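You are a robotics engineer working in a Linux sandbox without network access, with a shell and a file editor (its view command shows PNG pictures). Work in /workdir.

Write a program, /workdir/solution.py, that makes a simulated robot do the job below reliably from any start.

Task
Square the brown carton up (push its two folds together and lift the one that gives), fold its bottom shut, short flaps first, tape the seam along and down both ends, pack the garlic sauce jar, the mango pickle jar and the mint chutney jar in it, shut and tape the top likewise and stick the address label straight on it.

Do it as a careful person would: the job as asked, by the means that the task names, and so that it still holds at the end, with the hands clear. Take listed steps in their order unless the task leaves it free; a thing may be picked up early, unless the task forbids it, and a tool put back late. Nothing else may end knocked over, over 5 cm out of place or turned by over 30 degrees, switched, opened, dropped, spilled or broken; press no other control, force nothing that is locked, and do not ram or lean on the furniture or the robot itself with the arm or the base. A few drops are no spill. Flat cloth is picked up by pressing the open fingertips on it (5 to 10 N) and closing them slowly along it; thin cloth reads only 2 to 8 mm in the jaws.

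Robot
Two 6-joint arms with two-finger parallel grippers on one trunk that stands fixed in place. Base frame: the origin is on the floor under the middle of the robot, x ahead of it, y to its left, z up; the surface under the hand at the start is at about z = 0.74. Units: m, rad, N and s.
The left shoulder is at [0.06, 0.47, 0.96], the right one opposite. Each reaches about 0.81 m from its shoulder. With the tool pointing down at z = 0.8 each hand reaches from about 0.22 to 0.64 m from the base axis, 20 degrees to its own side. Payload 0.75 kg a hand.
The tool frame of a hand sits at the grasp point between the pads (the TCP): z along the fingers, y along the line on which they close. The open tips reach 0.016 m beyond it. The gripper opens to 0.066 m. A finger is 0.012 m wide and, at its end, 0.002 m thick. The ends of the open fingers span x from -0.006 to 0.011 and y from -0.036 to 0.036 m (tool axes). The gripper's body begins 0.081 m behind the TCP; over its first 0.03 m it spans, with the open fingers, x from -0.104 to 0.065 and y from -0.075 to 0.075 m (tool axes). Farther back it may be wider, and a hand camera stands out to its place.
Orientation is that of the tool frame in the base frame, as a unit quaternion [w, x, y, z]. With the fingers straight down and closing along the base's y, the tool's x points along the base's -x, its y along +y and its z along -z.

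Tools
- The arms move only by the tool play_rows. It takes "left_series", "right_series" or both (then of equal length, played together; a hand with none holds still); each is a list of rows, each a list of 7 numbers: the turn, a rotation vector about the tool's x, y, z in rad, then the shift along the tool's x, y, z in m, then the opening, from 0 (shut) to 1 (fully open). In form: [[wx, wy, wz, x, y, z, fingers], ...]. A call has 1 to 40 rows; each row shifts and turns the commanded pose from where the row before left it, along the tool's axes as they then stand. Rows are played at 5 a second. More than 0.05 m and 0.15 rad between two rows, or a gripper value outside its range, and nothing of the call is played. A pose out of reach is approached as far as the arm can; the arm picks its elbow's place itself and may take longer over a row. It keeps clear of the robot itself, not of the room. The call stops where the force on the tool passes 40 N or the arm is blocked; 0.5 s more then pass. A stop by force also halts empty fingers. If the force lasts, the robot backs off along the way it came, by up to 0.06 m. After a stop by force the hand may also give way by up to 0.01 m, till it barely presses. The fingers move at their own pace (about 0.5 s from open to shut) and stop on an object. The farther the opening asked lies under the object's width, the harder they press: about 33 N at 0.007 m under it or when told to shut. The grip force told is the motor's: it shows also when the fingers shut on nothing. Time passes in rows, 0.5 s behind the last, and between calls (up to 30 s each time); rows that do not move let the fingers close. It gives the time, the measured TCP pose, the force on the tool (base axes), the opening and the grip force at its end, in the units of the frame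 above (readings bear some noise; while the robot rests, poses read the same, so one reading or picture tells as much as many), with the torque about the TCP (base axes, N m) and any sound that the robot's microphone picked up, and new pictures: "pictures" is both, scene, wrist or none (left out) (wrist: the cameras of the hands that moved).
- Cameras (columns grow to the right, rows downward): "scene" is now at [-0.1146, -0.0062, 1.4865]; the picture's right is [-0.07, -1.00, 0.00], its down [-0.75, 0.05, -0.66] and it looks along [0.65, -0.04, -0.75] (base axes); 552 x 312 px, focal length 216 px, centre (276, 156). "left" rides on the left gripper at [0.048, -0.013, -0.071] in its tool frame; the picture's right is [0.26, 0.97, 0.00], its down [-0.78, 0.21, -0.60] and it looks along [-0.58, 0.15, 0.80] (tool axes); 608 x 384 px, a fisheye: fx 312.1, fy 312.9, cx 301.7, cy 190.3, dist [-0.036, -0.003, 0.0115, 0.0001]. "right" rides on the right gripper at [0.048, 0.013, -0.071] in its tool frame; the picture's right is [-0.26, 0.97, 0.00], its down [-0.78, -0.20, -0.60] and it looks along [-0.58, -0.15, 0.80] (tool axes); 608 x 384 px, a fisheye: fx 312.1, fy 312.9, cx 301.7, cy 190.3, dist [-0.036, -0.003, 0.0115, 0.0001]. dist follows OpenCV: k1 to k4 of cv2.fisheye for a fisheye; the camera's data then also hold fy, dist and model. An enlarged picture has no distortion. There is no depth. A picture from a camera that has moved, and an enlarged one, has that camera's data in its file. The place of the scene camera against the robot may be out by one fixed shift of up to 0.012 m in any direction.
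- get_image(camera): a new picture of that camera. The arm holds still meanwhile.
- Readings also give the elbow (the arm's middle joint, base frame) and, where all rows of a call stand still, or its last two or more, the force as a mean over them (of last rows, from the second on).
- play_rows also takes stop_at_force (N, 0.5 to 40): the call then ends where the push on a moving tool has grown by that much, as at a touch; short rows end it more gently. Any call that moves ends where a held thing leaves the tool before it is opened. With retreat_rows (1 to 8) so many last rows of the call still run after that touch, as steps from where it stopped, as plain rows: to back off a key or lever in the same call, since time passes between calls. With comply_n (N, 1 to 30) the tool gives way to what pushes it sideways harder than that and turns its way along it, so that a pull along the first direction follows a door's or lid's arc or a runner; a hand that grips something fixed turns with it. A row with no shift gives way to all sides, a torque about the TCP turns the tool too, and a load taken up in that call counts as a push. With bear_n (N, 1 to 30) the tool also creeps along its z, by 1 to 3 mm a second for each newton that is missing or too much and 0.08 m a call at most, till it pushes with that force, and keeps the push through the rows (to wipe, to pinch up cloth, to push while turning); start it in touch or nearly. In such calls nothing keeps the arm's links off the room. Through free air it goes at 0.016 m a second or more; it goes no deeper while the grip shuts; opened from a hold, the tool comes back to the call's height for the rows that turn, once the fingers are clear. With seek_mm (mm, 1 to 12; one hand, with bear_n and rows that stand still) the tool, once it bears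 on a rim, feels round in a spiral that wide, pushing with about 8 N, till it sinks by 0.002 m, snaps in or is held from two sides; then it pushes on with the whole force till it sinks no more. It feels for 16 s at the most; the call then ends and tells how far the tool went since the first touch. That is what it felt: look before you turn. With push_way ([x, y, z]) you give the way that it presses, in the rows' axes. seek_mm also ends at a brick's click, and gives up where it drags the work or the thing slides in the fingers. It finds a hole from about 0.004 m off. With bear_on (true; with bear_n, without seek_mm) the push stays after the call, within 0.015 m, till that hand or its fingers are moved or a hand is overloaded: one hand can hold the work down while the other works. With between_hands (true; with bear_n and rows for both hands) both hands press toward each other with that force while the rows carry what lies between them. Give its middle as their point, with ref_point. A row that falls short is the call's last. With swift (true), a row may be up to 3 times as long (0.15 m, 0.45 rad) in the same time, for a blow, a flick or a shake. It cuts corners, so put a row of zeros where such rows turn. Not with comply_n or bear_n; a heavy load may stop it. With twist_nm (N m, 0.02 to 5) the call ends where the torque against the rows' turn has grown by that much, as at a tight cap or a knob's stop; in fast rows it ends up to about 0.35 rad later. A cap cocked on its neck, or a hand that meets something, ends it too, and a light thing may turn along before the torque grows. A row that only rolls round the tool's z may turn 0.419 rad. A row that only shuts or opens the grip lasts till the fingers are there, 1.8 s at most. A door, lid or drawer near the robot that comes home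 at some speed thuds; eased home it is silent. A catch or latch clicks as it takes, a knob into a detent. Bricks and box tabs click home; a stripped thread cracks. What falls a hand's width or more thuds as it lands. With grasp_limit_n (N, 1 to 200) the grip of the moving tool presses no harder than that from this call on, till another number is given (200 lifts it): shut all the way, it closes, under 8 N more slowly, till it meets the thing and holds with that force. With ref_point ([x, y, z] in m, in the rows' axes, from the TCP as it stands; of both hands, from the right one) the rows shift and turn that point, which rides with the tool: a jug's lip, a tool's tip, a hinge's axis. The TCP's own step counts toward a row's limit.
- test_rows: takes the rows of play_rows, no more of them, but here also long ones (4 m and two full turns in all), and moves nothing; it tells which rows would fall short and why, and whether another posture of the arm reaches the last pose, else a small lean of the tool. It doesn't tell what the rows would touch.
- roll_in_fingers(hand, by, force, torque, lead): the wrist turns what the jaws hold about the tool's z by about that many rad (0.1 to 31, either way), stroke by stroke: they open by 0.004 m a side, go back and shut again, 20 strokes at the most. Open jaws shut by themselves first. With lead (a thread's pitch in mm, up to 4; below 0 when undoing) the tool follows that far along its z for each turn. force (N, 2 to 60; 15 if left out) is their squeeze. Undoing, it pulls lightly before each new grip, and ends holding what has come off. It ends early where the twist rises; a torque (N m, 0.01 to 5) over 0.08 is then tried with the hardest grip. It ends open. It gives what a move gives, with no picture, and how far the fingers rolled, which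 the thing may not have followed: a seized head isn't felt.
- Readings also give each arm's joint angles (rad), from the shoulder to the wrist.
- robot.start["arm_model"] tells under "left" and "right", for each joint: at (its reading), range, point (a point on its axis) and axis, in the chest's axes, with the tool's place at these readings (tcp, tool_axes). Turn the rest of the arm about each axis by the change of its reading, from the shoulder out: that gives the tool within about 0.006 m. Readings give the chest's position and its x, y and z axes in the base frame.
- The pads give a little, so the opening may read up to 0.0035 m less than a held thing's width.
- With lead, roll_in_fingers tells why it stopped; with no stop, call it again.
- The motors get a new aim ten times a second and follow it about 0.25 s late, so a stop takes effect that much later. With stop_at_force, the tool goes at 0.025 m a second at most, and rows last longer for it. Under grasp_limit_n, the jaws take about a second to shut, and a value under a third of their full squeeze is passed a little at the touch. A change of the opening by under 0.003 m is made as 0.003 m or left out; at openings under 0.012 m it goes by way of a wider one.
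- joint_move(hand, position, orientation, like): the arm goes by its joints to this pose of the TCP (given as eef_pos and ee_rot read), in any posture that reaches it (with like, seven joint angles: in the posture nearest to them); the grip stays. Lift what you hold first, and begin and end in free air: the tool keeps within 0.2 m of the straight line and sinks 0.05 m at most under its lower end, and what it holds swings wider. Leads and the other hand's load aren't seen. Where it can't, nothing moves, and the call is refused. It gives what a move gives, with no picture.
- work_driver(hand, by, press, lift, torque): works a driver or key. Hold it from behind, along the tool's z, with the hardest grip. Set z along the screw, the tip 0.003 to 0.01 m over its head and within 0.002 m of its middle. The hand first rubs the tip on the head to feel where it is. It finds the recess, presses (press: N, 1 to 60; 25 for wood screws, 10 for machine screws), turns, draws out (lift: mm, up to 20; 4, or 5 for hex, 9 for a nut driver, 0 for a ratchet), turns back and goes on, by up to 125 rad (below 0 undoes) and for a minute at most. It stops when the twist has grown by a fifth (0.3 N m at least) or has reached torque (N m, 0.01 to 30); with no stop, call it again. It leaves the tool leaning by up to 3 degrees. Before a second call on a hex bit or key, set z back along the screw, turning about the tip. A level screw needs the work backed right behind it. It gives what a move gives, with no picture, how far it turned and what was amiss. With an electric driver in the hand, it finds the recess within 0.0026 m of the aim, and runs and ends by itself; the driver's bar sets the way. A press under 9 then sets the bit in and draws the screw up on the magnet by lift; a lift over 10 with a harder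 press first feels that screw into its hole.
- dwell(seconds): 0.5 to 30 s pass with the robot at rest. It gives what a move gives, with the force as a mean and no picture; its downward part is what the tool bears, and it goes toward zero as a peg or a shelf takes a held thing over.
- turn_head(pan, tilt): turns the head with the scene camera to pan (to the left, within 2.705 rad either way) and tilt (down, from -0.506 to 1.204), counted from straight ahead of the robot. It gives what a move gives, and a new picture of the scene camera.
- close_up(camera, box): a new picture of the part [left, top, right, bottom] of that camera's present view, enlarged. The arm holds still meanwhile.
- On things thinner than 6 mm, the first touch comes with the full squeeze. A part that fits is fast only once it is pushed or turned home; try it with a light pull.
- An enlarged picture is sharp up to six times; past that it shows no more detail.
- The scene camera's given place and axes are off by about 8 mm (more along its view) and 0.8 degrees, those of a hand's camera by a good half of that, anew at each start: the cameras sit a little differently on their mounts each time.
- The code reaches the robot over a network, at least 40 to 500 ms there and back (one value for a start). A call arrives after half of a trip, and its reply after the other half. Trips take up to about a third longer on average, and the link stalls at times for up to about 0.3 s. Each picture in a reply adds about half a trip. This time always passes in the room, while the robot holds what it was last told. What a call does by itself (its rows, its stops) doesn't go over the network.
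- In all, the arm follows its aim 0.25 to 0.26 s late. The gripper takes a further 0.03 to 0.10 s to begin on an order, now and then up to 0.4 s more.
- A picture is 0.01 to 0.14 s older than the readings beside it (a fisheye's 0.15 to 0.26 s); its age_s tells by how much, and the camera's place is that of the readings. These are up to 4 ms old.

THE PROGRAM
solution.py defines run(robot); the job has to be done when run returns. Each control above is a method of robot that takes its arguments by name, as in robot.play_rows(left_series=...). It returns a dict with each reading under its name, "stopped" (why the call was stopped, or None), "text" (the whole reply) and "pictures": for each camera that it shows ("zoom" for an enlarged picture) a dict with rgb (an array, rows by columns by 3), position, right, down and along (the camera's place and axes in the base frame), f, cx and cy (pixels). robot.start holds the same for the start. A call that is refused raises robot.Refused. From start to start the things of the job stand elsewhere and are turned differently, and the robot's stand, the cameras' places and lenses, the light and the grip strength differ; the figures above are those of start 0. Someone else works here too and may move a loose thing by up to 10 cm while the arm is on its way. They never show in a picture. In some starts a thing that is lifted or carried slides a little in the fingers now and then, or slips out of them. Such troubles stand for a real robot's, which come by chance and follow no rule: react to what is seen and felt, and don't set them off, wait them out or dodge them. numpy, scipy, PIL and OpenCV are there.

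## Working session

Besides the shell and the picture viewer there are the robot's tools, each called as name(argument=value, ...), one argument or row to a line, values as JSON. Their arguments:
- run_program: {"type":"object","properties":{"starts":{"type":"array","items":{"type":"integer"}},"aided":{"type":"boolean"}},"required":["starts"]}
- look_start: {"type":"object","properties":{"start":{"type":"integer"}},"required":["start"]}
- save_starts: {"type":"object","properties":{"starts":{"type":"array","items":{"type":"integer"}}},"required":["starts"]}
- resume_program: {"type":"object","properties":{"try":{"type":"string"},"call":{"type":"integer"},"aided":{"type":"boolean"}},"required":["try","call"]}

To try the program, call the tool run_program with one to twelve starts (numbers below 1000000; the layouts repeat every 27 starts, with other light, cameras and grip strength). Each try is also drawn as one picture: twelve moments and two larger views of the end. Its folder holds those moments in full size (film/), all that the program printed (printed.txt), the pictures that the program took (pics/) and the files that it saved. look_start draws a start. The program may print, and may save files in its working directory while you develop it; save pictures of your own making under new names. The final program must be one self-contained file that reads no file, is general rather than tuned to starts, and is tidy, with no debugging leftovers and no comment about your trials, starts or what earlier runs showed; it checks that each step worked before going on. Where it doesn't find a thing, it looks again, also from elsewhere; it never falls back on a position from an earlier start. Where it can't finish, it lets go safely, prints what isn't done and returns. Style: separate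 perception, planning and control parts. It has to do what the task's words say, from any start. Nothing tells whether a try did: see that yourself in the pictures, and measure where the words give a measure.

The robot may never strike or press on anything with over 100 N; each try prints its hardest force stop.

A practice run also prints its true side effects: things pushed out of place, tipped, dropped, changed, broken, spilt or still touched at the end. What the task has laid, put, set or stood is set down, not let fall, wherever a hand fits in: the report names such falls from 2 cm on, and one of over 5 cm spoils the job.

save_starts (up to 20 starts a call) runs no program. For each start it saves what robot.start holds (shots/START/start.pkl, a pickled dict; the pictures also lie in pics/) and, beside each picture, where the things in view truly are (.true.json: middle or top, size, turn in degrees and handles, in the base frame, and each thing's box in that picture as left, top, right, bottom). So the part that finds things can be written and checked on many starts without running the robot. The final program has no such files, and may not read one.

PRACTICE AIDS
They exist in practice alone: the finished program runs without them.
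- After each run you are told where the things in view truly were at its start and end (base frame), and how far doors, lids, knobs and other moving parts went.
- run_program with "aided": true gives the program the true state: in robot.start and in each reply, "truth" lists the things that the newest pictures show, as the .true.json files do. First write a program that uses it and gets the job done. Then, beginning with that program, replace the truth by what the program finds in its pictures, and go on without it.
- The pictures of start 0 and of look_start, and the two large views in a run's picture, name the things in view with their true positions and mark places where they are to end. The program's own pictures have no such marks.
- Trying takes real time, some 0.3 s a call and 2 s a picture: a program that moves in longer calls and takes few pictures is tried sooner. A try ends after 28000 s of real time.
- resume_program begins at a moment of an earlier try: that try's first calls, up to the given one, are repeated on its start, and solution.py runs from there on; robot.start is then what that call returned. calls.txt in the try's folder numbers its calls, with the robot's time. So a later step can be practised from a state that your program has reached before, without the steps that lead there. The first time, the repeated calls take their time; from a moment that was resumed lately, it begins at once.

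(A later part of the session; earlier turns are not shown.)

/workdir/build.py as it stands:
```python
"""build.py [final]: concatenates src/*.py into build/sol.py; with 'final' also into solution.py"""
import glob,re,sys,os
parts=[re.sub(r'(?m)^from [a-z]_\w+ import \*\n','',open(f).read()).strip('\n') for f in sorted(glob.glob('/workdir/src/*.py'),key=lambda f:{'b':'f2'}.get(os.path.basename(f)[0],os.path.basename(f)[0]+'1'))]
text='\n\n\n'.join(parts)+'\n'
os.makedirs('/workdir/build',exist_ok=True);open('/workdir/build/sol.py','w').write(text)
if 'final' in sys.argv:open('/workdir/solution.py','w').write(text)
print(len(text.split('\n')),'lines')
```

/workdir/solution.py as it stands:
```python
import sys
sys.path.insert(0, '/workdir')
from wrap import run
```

```bash
cd /workdir; wc -l src/*.py wrap.py build.py; ls runs | tail -12
```

```text
   210 src/a_geometry.py
   252 src/b_control.py
   133 src/c_space.py
   725 src/d_plan.py
   485 src/e_see.py
   196 src/f_table.py
   585 src/g_job.py
   149 wrap.py
     7 build.py
  2742 total
083_start217
083_start221
083_start223
084_start219
085_start216
085_start217
085_start218
085_start219
085_start221
085_start223
085_start238
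085_start242
```

```bash
cd /workdir; cat src/g_job.py | head -330
```

```text
from b_control import *
from f_table import *

# ======================================================================
# Control: moving about the table
# ======================================================================

class Worker:
    """Moves the hands about the table without touching what is known to be on it."""

    def __init__(self, robot):
        self.arms = Arms(robot)
        self.eyes = Eyes(robot, self.arms)
        self.table = Table(self.eyes)

    def balls(self, hand, q=None, opening=0.0):
        arm = self.arms.arm[hand]
        return arm_balls(hand, arm.aim if q is None else q, max(opening, self.arms.gap(hand) / JAW), arm.load)

    def routes(self, goals, grips):
        """Free routes to these joint angles for one arm after the other, in the order given."""
        blocks = self.table.all_blocks() + [TABLE_TOP]
        where, routes = {h: self.arms.arm[h].aim for h in HANDS}, {}
        for h, goal in goals:
            other = self.balls(OTHER[h], where[OTHER[h]], grips[OTHER[h]])

            def gap(q):
                balls = self.balls(h, q, grips[h])
                return min(room_gap(balls, blocks), own_gap(h, balls), ball_gap(balls, other))

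            routes[h], where[h] = find_route(where[h], goal, gap), goal
        return routes

    def go(self, left=None, right=None, grips=None):
        """Bring the arms to these joint angles by free ways, together where that is safe. Fingers that hold something stay shut."""
        goals = [(h, q) for h, q in zip(HANDS, (left, right)) if q is not None]
        grips = {h: arm.opening if arm.holds else (grips or {}).get(h, arm.opening) for h, arm in self.arms.arm.items()}
        try:
            routes = self.routes(goals, grips)
        except Trouble:
            routes = self.routes(goals[::-1], grips)
        swept = [np.vstack([self.balls(h, q, grips[h]) for a, b in zip([self.arms.arm[h].aim] + r, r) for q in between(a, b, 0.2)])
                 for h, r in routes.items()]
        for turn in [routes] if len(routes) == 2 and ball_gap(*swept) > 0.02 else [{h: r} for h, r in routes.items()]:
            self.arms.swing(**turn, grips=grips)

    def away(self, hand):
        return np.abs(self.arms.arm[hand].aim - postures(hand, HOME[hand])[0]).max() > 0.1

    def home(self, *hands):
        self.go(**{h: postures(h, HOME[h])[0] for h in hands or HANDS if self.away(h)})

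    def start(self, *ways):
        """Bring the hands to where these ways begin."""
        self.go(**{way.hand: way.path[0] for way in ways}, grips={way.hand: way.grips[0] for way in ways})
        for way in ways:
            self.arms.settle(way.hand, within=0.002, tries=3)

    def lead(self, ways, first, last=None, speed=0.06):
        """Lead the hands through a stretch of their ways."""
        self.arms.trace(**{way.hand: way.poses[first:last] for way in ways}, speed=speed, grips={way.hand: way.grips[first:last] for way in ways})

    def press(self, hand, T, force):
        """Touch down at a pose and bear on it."""
        self.arms.trace(**{hand: [T] + self.arms.bearing(hand, [T], -force * Z)}, speed=0.045)

    def approach(self, plan, find, hover):
        """Bring a hand along its way to a thing, up to the pose hover(way). It looks again as it goes, since things get moved."""
        way = plan()
        for _ in range(4):
            self.start(way)
            hand, moved = way.hand, find(way.hand)
            way = plan()
            if moved < 0.02 and np.abs(way.path[0] - self.arms.arm[hand].aim).max() < 0.2:
                self.arms.move(**{hand: hover(way)}, speed=0.12)
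                self.arms.settle(hand)
                if find(hand) < 0.007:
                    return way
                self.arms.move(**{hand: way.poses[0]}, speed=0.12)
                way = plan()
        raise Trouble("a thing does not stay where it is seen")

    def meet_carton(self, plan):
        """Bring the hands to the start of the ways that a plan gives. If the carton is moved meanwhile, plan again."""
        table = self.table
        for _ in range(3):
            before, ways = table.carton, plan()
            self.start(*ways)
            if table.carton_is_still():
                return ways
            self.home()
            table.find_carton()
            if alike(before.K, table.carton.K):
                self.start(*ways)
                return ways
        raise Trouble("the carton does not stay where it is seen")

    def withdraw(self, *hands):
        """Draw hands back and up from wherever they are, together."""
        arms, ways = self.arms, {}
        arms.rest(*hands)
        for hand in hands:
            if arms.arm[hand].holds == "carton":
                arms.release(hand, 0.45)
            T = arms.aim(hand)
            for back, up in ((0.02, 0.1), (0.05, 0.08), (0.0, 0.06), (0.03, 0.02)):
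                poses = [shifted(T, -back * T[:3, 2] + rise * Z) for rise in (0.005, up)]
                if hand not in ways and all(within_limits(inverse(hand, U, arms.arm[hand].aim), 0.01) for U in poses):
                    ways[hand] = poses
        if ways:
            arms.trace(**ways, speed=0.08)


# ======================================================================
# Control: the job
# ======================================================================

class Job(Worker):
    """The steps of the job. Each goes by what is seen, so it can be taken again after trouble."""

    def __init__(self, robot):
        super().__init__(robot)
        self.gun_place = self.gauge = self.jar_slant = self.label_flip = None
        self.below_fold = 0.001
        self.taped = set()

    def steps(self):
        return [("looking the table over", self.look_round), ("squaring the carton up", self.square_up),
                ("folding the bottom shut", self.fold), ("taping the bottom", self.tape),
                ("turning the carton over", self.turn_over), ("packing the jars", self.pack),
                ("folding the top shut", self.fold), ("taping the top", lambda: self.tape(last=True)),
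                ("sticking the label on", self.stick_label)]

    def run(self):
        steps = self.steps()
        for i, (name, step) in enumerate(steps):
            if not self.attempt(name, step):
                self.give_up()
                return print("Not done: " + ", ".join(name for name, _ in steps[i:]))
        print("The carton is packed, taped and labelled.")

    def attempt(self, name, step, tries=5):
        for turn in range(tries):
            try:
                if turn:
                    self.recover()
                step()
                return True
            except (Trouble, self.arms.robot.Refused) as trouble:
                print(f"Trouble in {name}: {trouble}")
        return False

    def let_go(self):
        """Get clear, and put down what the hands hold where it came from."""
        if any(map(self.away, HANDS)):
            self.withdraw(*filter(self.away, HANDS))
        for hand, name in zip(HANDS, self.arms.held()):
            if name in self.table.jars:
                self.home(OTHER[hand])
                self.stand_jar(hand, self.table.jars[name], self.jar_slant)
            elif name == "tape gun":
                self.lay_gun(self.table.gun)
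        self.home()

    def recover(self):
        self.let_go()
        if self.table.carton is not None:
            self.table.find_all()

    def give_up(self):
        try:
            self.let_go()
            if self.gun_place is not None and apart(self.table.gun, self.gun_place)[0] > 0.03:
                self.take_gun()
                self.lay_gun(self.gun_place)
                self.home()
        except (Trouble, self.arms.robot.Refused) as trouble:
            print(f"Trouble in letting go: {trouble}")

    # ---- looking round

    def look_round(self):
        """Find the things, and from views of the flat carton learn where the cameras and hands truly are."""
        arms, eyes, table = self.arms, self.eyes, self.table
        self.home()
        eyes.open()
        table.survey()
        calibration = eyes.calibration
        calibration.seen_carton = table.carton
        calibration.add("scene", None, table.view_of_carton())
        for hand in HANDS:
            arms.set_zero(hand, np.zeros(6))
            for q in plan_views(hand, calibration.mount(hand), table.carton.middle(), table.all_blocks(), self.balls(OTHER[hand])):
                self.go(**{hand: q})
                arms.dwell(0.5)
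                calibration.add(hand, eyes.joints(hand), eyes.look(hand))
            self.home(hand)
        calibration.drop_strays()
        table.survey()
        if not alike(table.carton.K, calibration.carton().K, 0.4) or min(sum(look[0] == h for look in calibration.looks) for h in HANDS) < 5:
            raise Trouble("the views of the carton do not agree")
        for hand in HANDS:
            arms.set_zero(hand, calibration.zero(hand))
        self.gun_place = table.gun

    # ---- moving the carton

    def bring(self, station):
        """See that the carton is where a kind of work can be done on it."""
        table, least = self.table, 0.75 * station.enough
        for _ in range(4):
            if station.merit(table.carton, table.blocks(), table.edge) > least:
                return
            goal, merit = station.place(table.carton, table.blocks(), table.edge)
            if merit < 0.6 * station.enough and self.move_gun_aside():
                continue
            if merit <= 0:
                raise Trouble("there is no place for the carton where the hands can work on it")
            self.carry(goal)
            least = min(0.05, merit / 2)
        raise Trouble("the carton does not come to its place")

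    def carry(self, goal):
        """Bring the carton to a goal: flat, under the fingertips; else by a flap."""
        arms, table = self.arms, self.table
        ways = self.meet_carton(lambda: plan_move(table.carton, goal, table.blocks()))
        if table.carton.flat():
            arms.move(*(shifted(way.poses[1], 0.01 * Z) for way in ways), speed=0.08)
            arms.trace(*(arms.bearing(way.hand, way.poses[1:2], -7.0 * Z) for way in ways), speed=0.045)
            table.expect(goal, table.carton)
            arms.trace(*(arms.bearing(way.hand, way.poses[2:-1], -7.0 * Z) for way in ways), speed=0.06)
        else:
            way, hand = ways[0], ways[0].hand
            arms.move(**{hand: way.poses[1]}, speed=0.08)
            arms.grasp(hand, "carton", 0.0012, 0.006)
            table.expect(goal.upright(), table.carton)
            arms.trace(**{hand: [shifted(T, 0.004 * Z) for T in way.poses[1:-1]]}, speed=0.12)
            arms.move(**{hand: way.poses[-2]}, speed=0.05)
            arms.release(hand, way.grips[0])
        arms.move(**{way.hand: way.poses[-1] for way in ways}, speed=0.1)
        self.home()
        table.find_carton()

    def turn_over(self):
        """Lay the carton on its side between both hands, then stand it on its shut end."""
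        arms, table = self.arms, self.table
        if table.carton.stands() and min(table.carton.lower) < 45:
            goal = plan_turning(table.carton, table.blocks(), table.edge)
            ways = self.meet_carton(lambda: plan_roll(table.carton.path_to(goal, -90), table.blocks()))
            pushes = np.array([c.K[:3, 0] * 10.0 * (gap == 0) for c, gap in squeeze_steps(table.carton.path_to(goal, -90))])
            table.expect(goal, table.carton)
            arms.trace(*(arms.bearing(way.hand, way.poses, side * pushes)[1:] for way, side in zip(ways, (1, -1))), speed=0.07)
            self.home()
            table.find_carton()
            if table.carton.stands():
                raise Trouble("the carton has not turned")
        self.bring(PACKING)

    # ---- squaring up

    def square_up(self):
        table = self.table
        for _ in range(6):
            if table.carton.square > 76:
                return
            if table.carton.flat():
                self.bring(SQUARING)
            tube = self.meet_carton(lambda: plan_squaring(table.carton, table.blocks()))[0].note
            square = table.carton.square
            table.expect(*tube.outcomes(table.carton))
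            self.touch_folds(tube, square)
            reached = self.lift_fold(tube) if square < 25 else (square, 0.0)
            if reached:
                self.bend(tube, reached)
            else:
                self.withdraw(*HANDS)
            self.home()
            table.find_carton(0.06)
        raise Trouble("the carton does not stay square")

    def touch_folds(self, tube, square):
        """Feel for the table beside both folds. Then hold the right fingertip just under its fold and slide the carton against it."""
        arms = self.arms
        arms.move(*tube.beside(0.02))
        for depth in (0.005, 0.009, 0.013):
            arms.move(*tube.beside(-depth), speed=0.04)
            if min(arms.miss(h)[2] for h in HANDS) > 0.0025:
                break
        left, right = (arms.spot(h, tube.TIPS[h])[2] - TABLE for h in HANDS)
        fold = HINGE_LONG * X + tube.right_fold(square) + (right - (self.below_fold if square < 25 else 0.008)) * Z
        arms.move(tube.left([-0.012, 0, left - 0.002]), tube.right([HINGE_LONG + HINGE_SHORT + 0.012, 0, fold[2] + 0.012]), speed=0.1)
        arms.move(right=tube.right(fold + 0.01 * X), speed=0.03)
        arms.settle("right", along=Z, within=0.0008, tries=8)
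        arms.rest("right")
        arms.move(left=tube.left([0.017, 0, left - 0.002]), speed=0.03)
        arms.rest("left")
        tube.align(*(arms.spot(h, tube.TIPS[h]) for h in HANDS), square)

    def lift_fold(self, tube):
        """Push the folds together and lift the right one till the carton gives. Gives the angle and the squeeze that it took, or None.

        A fingertip that is too high slips over the fold, and one that is too low lifts the carton as a stiff plate."""
        arms = self.arms

        def span():
            return np.linalg.norm(np.subtract(*(arms.spot(h, tube.TIPS[h]) for h in HANDS)))

        flat = span()
        for square, squeeze in tube.LIFT:
            arms.move(right=tube.hands(square, 0, squeeze)[1], speed=0.03)
            if flat - span() > tube.span(FLAT) - tube.span(square) + 0.013:
                self.below_fold = min(self.below_fold + 0.001, 0.004)
                return None
            if square > 18 and flat - span() > 0.007:
                return square, squeeze
        self.below_fold = max(self.below_fold - 0.0012, -0.002)
        arms.move(right=tube.hands(3, 0, 0.0)[1], speed=0.05)
        return None

    def bend(self, tube, reached):
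        """Bend the walls well past square, since they spring back, and ease them off."""
        arms, last = self.arms, np.array([reached[0], 0, reached[1], 0, 0])
        for key in [key for key in tube.BEND if key[0] > reached[0] + 5] + list(tube.EASE):
            arms.follow(*zip(*(tube.hands(*k) for k in np.linspace(last, key, 6)[1:])))
            last = key
            if key == tube.BEND[-1]:
                arms.dwell(2)
        for hands, speed in zip(tube.leave(), (0.04, 0.15)):
            arms.move(*hands, speed=speed)
```

```bash
cd /workdir; cat src/g_job.py | tail -n +331
```

```text
    # ---- folding

    def fold(self):
        """Fold the upper flaps, the short ones first. The long ones are left ajar over them."""
        table = self.table
        for _ in range(7):
            upper = table.carton.upper if table.carton.stands() else OPEN
            shorts, longs = (upper[LEFT], upper[RIGHT]), (upper[FAR], upper[NEAR])
            if min(longs) > 35 and min(shorts) > 55:
                self.taped = set()
                return
            if min(shorts) < 30:
                self.bring(FOLDING)
                self.fold_shorts()
            elif min(shorts) < 55 or min(longs) < 7 or max(longs) < 22:
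                self.bring(FOLDING)
                self.hook_longs()
            else:
                self.fold_longs()
            self.home()
            table.find_carton()
        raise Trouble("the flaps do not stay down")

    def fold_shorts(self):
        table = self.table
        ways = self.meet_carton(lambda: plan_shorts(table.carton, table.blocks()))
        table.expect(table.carton.but(upper=(0, 55, 0, 55)), table.carton)
        self.lead(ways, 1)

    def hook_longs(self):
        """Hold the short flaps down and start the long ones over them, from both ends at once."""
        arms, table = self.arms, self.table
        ways = self.meet_carton(lambda: plan_hooks(table.carton, table.blocks()))
        table.expect(table.carton.but(upper=(28, 84, 28, 84)), table.carton)
        self.lead(ways, 1, 2)
        for i, force in enumerate(Lid.HOOK_FORCES, 2):
            poses = {way.hand: arms.bearing(way.hand, way.poses[i:i + 1], -force * Z) for way in ways}
            arms.trace(**poses, speed=0.05, grips={way.hand: way.grips[i:i + 1] for way in ways})
        self.lead(ways, i + 1, speed=0.05)

    def fold_longs(self):
        table = self.table
        if merit_of(lambda: plan_longs(table.carton, table.blocks())) < 0.05:
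            self.bring(FOLDING)
        ways = self.meet_carton(lambda: plan_longs(table.carton, table.blocks()))
        table.expect(table.carton.but(upper=AJAR), table.carton)
        self.lead(ways, 1, 4, 0.05)
        if max(np.linalg.norm(self.arms.miss(h)) for h in HANDS) > 0.018:
            self.arms.trace(*(way.poses[2::-1] for way in ways), speed=0.05)
            self.home()
            table.find_carton()
            self.bring(FOLDING)
            return self.hook_longs()
        self.lead(ways, 4, -1, 0.05)
        self.lead(ways, -1)

    # ---- jars

    def take_jar(self, hand, name, slant):
        arms, table = self.arms, self.table

        def plan():
            return best_way(plan_jar(hand, table.jars[name], slant, table.all_blocks(but=table.jars), table.jar_posts(but=[name])), "the " + name)

        way = self.approach(plan, lambda hand: table.find_jar(name, hand), lambda way: shifted(way.poses[1], 0.035 * Z))
        arms.move(**{hand: way.poses[1]}, speed=0.06)
        arms.grasp(hand, name, 0.034, 0.045, held_balls(jar_grip(slant), JAR_BALLS))
        self.jar_slant = slant
        arms.move(**{hand: way.poses[0]}, speed=0.1)

    def set_jar(self, way):
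        arms, hand = self.arms, way.hand
        self.go(**{hand: way.path[0]})
        arms.trace(**{hand: way.poses[1:-1] + [shifted(way.poses[-1], 0.05 * Z)]}, speed=0.12)
        arms.settle(hand)
        arms.move(**{hand: shifted(way.poses[-1], -0.002 * Z)}, speed=0.04)
        arms.release(hand, way.grips[0])
        arms.trace(**{hand: way.poses[::-1]}, speed=0.12)

    def stand_jar(self, hand, foot, slant):
        table, name = self.table, self.arms.arm[hand].holds
        self.set_jar(best_way(plan_jar(hand, foot, slant, table.all_blocks(but=table.jars), table.jar_posts()), "stand a jar down"))
        table.jars[name] = foot

    def pack(self):
        """Put the jars in with the right hand. Those that are too far for it, the left hand stands nearer first."""
        table = self.table
        while table.jars:
            self.bring(PACKING)
            name = min(table.jars, key=lambda n: np.linalg.norm(table.jars[n] - SHOULDER["right"]))
            slant = plan_packing(table.carton, table.blocks(), len(table.packed))[0].note[0]
            others = table.all_blocks(but=table.jars)
            if merit_of(lambda: plan_jar("right", table.jars[name], slant, others, table.jar_posts(but=[name]))[:1]) < 0.35:
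                relay = plan_relay(table.spots(), slant, table.all_blocks(but=[name, "board"]))
                self.take_jar("left", name, 20)
                self.stand_jar("left", relay, 20)
                self.home()
            self.take_jar("right", name, slant)
            way, = self.meet_carton(lambda: plan_packing(table.carton, table.blocks(), len(table.packed), slant))
            self.set_jar(way)
            table.confirm_packed(name, way.note[1], "right")
            self.home()
            table.find_carton()

    # ---- taping

    def find_gun(self, hand):
        """Find the gun again. If someone has moved it, the place that it belongs in has moved with it."""
        old, moved = self.table.gun, self.table.find_gun(hand)
        if moved > 0.02:
            self.gun_place = pose(self.gun_place[:3, 3] + self.table.gun[:3, 3] - old[:3, 3], self.table.gun[:3, :3] @ old[:3, :3].T @ self.gun_place[:3, :3])
        return moved

    def take_gun(self):
        arms, table = self.arms, self.table
        way = self.approach(lambda: plan_gun(table.gun, GUN_GRIP, table.all_blocks(but=["tape gun"])), self.find_gun, lambda way: way.poses[1])
        arms.move(right=way.poses[2], speed=0.05)
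        arms.grasp("right", "tape gun", 0.019, 0.025, held_balls(GUN_GRIP, GUN_BALLS))
        felt = np.linalg.inv(table.gun) @ arms.pose("right")
        grip = pose([felt[0, 3], GUN_GRIP[1, 3], felt[2, 3]], GUN_GRIP[:3, :3])
        self.gauge = GripGauge(self.eyes.look("right"), self.eyes.calibration.mount("right"), grip)
        arms.arm["right"].burden = (GUN_WEIGHT, apply(np.linalg.inv(grip), [0.02, 0, 0]))
        arms.trace(right=way.poses[1::-1], speed=0.1)

    def gun_grip(self):
        return self.gauge.read(self.eyes.look("right"))

    def lay_gun(self, place):
        arms, table = self.arms, self.table
        way = plan_gun(place, self.gun_grip(), table.all_blocks())
        self.go(right=way.path[0])
        arms.move(right=way.poses[1], speed=0.1)
        arms.move(right=way.poses[2], speed=0.04)
        arms.arm["right"].burden = None
        arms.move(right=way.poses[2])
        arms.release("right", way.grips[0])
        table.gun = place
        arms.trace(right=way.poses[1::-1], speed=0.1)
        table.find_gun("right")

    def move_gun_aside(self):
        """Make room by laying the gun farther off for the time being. False if it is there already."""
        place = plan_gun_aside(self.gun_place, self.table.blocks(but=["tape gun"]))
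        if self.table.gun[1, 3] < place[1, 3] + 0.025:
            return False
        self.take_gun()
        self.lay_gun(place)
        self.home()
        self.table.find_carton()
        return True

    def hold_lid(self, way):
        self.start(way)
        self.press("left", way.poses[1], 20.0)

    def leave_lid(self, way):
        self.arms.trace(left=way.poses[::-1], speed=0.06)
        self.home("left")

    def roll_tape(self, lid, first, last=None):
        """Lead the gun through a stretch of its stroke. Tape that sticks is heard to come off the roll; where it is silent, press harder."""
        arms, grip = self.arms, self.gun_grip()
        (poses, pushes), roller, harder = lid.stroke(grip), apply(np.linalg.inv(grip), ROLLER), 1.0
        for i in range(len(poses))[first:last]:
            harder = harder if pushes[i].any() else 1.0
            for more in (0.0, 0.3, 0.3) if i in lid.CELLS and i not in self.taped else (0.0,):
                arms.heard, harder = [], min(harder + more, 1.9)
                arms.trace(right=arms.bearing("right", poses[i:i + 1], pushes[i] * harder, roller), speed=0.04)
                if "rip" in arms.heard:
                    self.taped.add(i)
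                    break

    def tape(self, last=False):
        """Lay one strip from the right wall over the seam to the left wall."""
        arms, table = self.arms, self.table
        if not self.taped >= set(Lid.CELLS):
            if not self.taped:
                self.bring(TAPING)
            self.take_gun()
            grip, holds = self.gun_grip(), []

            def plan():
                stroke, *holds[:] = plan_taping(table.carton, grip, table.blocks())
                return stroke, holds[0]

            self.meet_carton(plan)
            lid = Lid(table.carton)
            table.expect(table.carton.but(upper=SHUT), table.carton)
            self.hold_lid(holds[0])
            self.roll_tape(lid, 1, lid.FIRST)
            arms.settle("right", 0.01 * lid.T[:3, 0])
            self.roll_tape(lid, lid.FIRST, lid.TACKED)
            self.leave_lid(holds[0])
            self.roll_tape(lid, lid.TACKED, lid.CROSSED)
            self.hold_lid(holds[1])
            self.roll_tape(lid, lid.CROSSED, lid.OVER)
            arms.settle("right", 0.008 * Z)
            self.roll_tape(lid, lid.OVER)
            self.leave_lid(holds[1])
            self.lay_gun(self.gun_place if last else table.gun)
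            self.home()
            table.find_carton()
        if not self.taped >= set(Lid.CELLS):
            raise Trouble("the tape has not stuck all along")
        if last and not alike(table.gun, self.gun_place, 2.5):
            self.take_gun()
            self.lay_gun(self.gun_place)
            self.home()
        table.expect(table.carton.but(upper=SHUT))

    # ---- label

    def peel_label(self):
        arms, table = self.arms, self.table
        way = self.approach(lambda: plan_peel(table.label, table.all_blocks(but=["label"])), table.find_label, lambda way: way.poses[1])
        arms.move(left=way.poses[2], speed=0.04)
        arms.grasp("left", "label", 0.0, 0.002, np.array([[0, 0, z, 0.035] for z in (0.03, 0.07)]))
        for T in way.poses[3:]:
            arms.move(left=T, speed=0.03)
        self.label_flip = way.note[1]

    def stick_label(self):
        """Lay the label on one long flap with the left hand, and press it on with the right."""
        arms, table = self.arms, self.table
        if arms.arm["left"].holds != "label":
            self.peel_label()
        presses = []

        def plan():
            lay, *presses[:] = plan_label(table.carton, self.label_flip, table.blocks())
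            return [lay]

        lay, = self.meet_carton(plan)
        press = presses[0]
        arms.move(left=lay.poses[1])
        arms.settle("left")
        arms.arm["left"].hold(None)
        arms.trace(left=lay.poses[2:5], speed=0.04)
        self.start(press)
        self.press("right", press.poses[1], 8.0)
        arms.trace(right=press.poses[2:4], speed=0.05)
        self.press("right", press.poses[4], 8.0)
        arms.follow(left=[lay.poses[5]] * 3, grips={"left": lay.grips[5]})
        arms.move(left=lay.poses[6], speed=0.03)
        arms.move(left=lay.poses[7], speed=0.08)
        self.home("left")
        arms.trace(right=press.poses[5:7], speed=0.05)
        self.press("right", press.poses[7], 8.0)
        arms.move(right=press.poses[8], speed=0.06)
        self.home()
        table.confirm_label(lay.note)


def run(robot):
    Job(robot).run()
```

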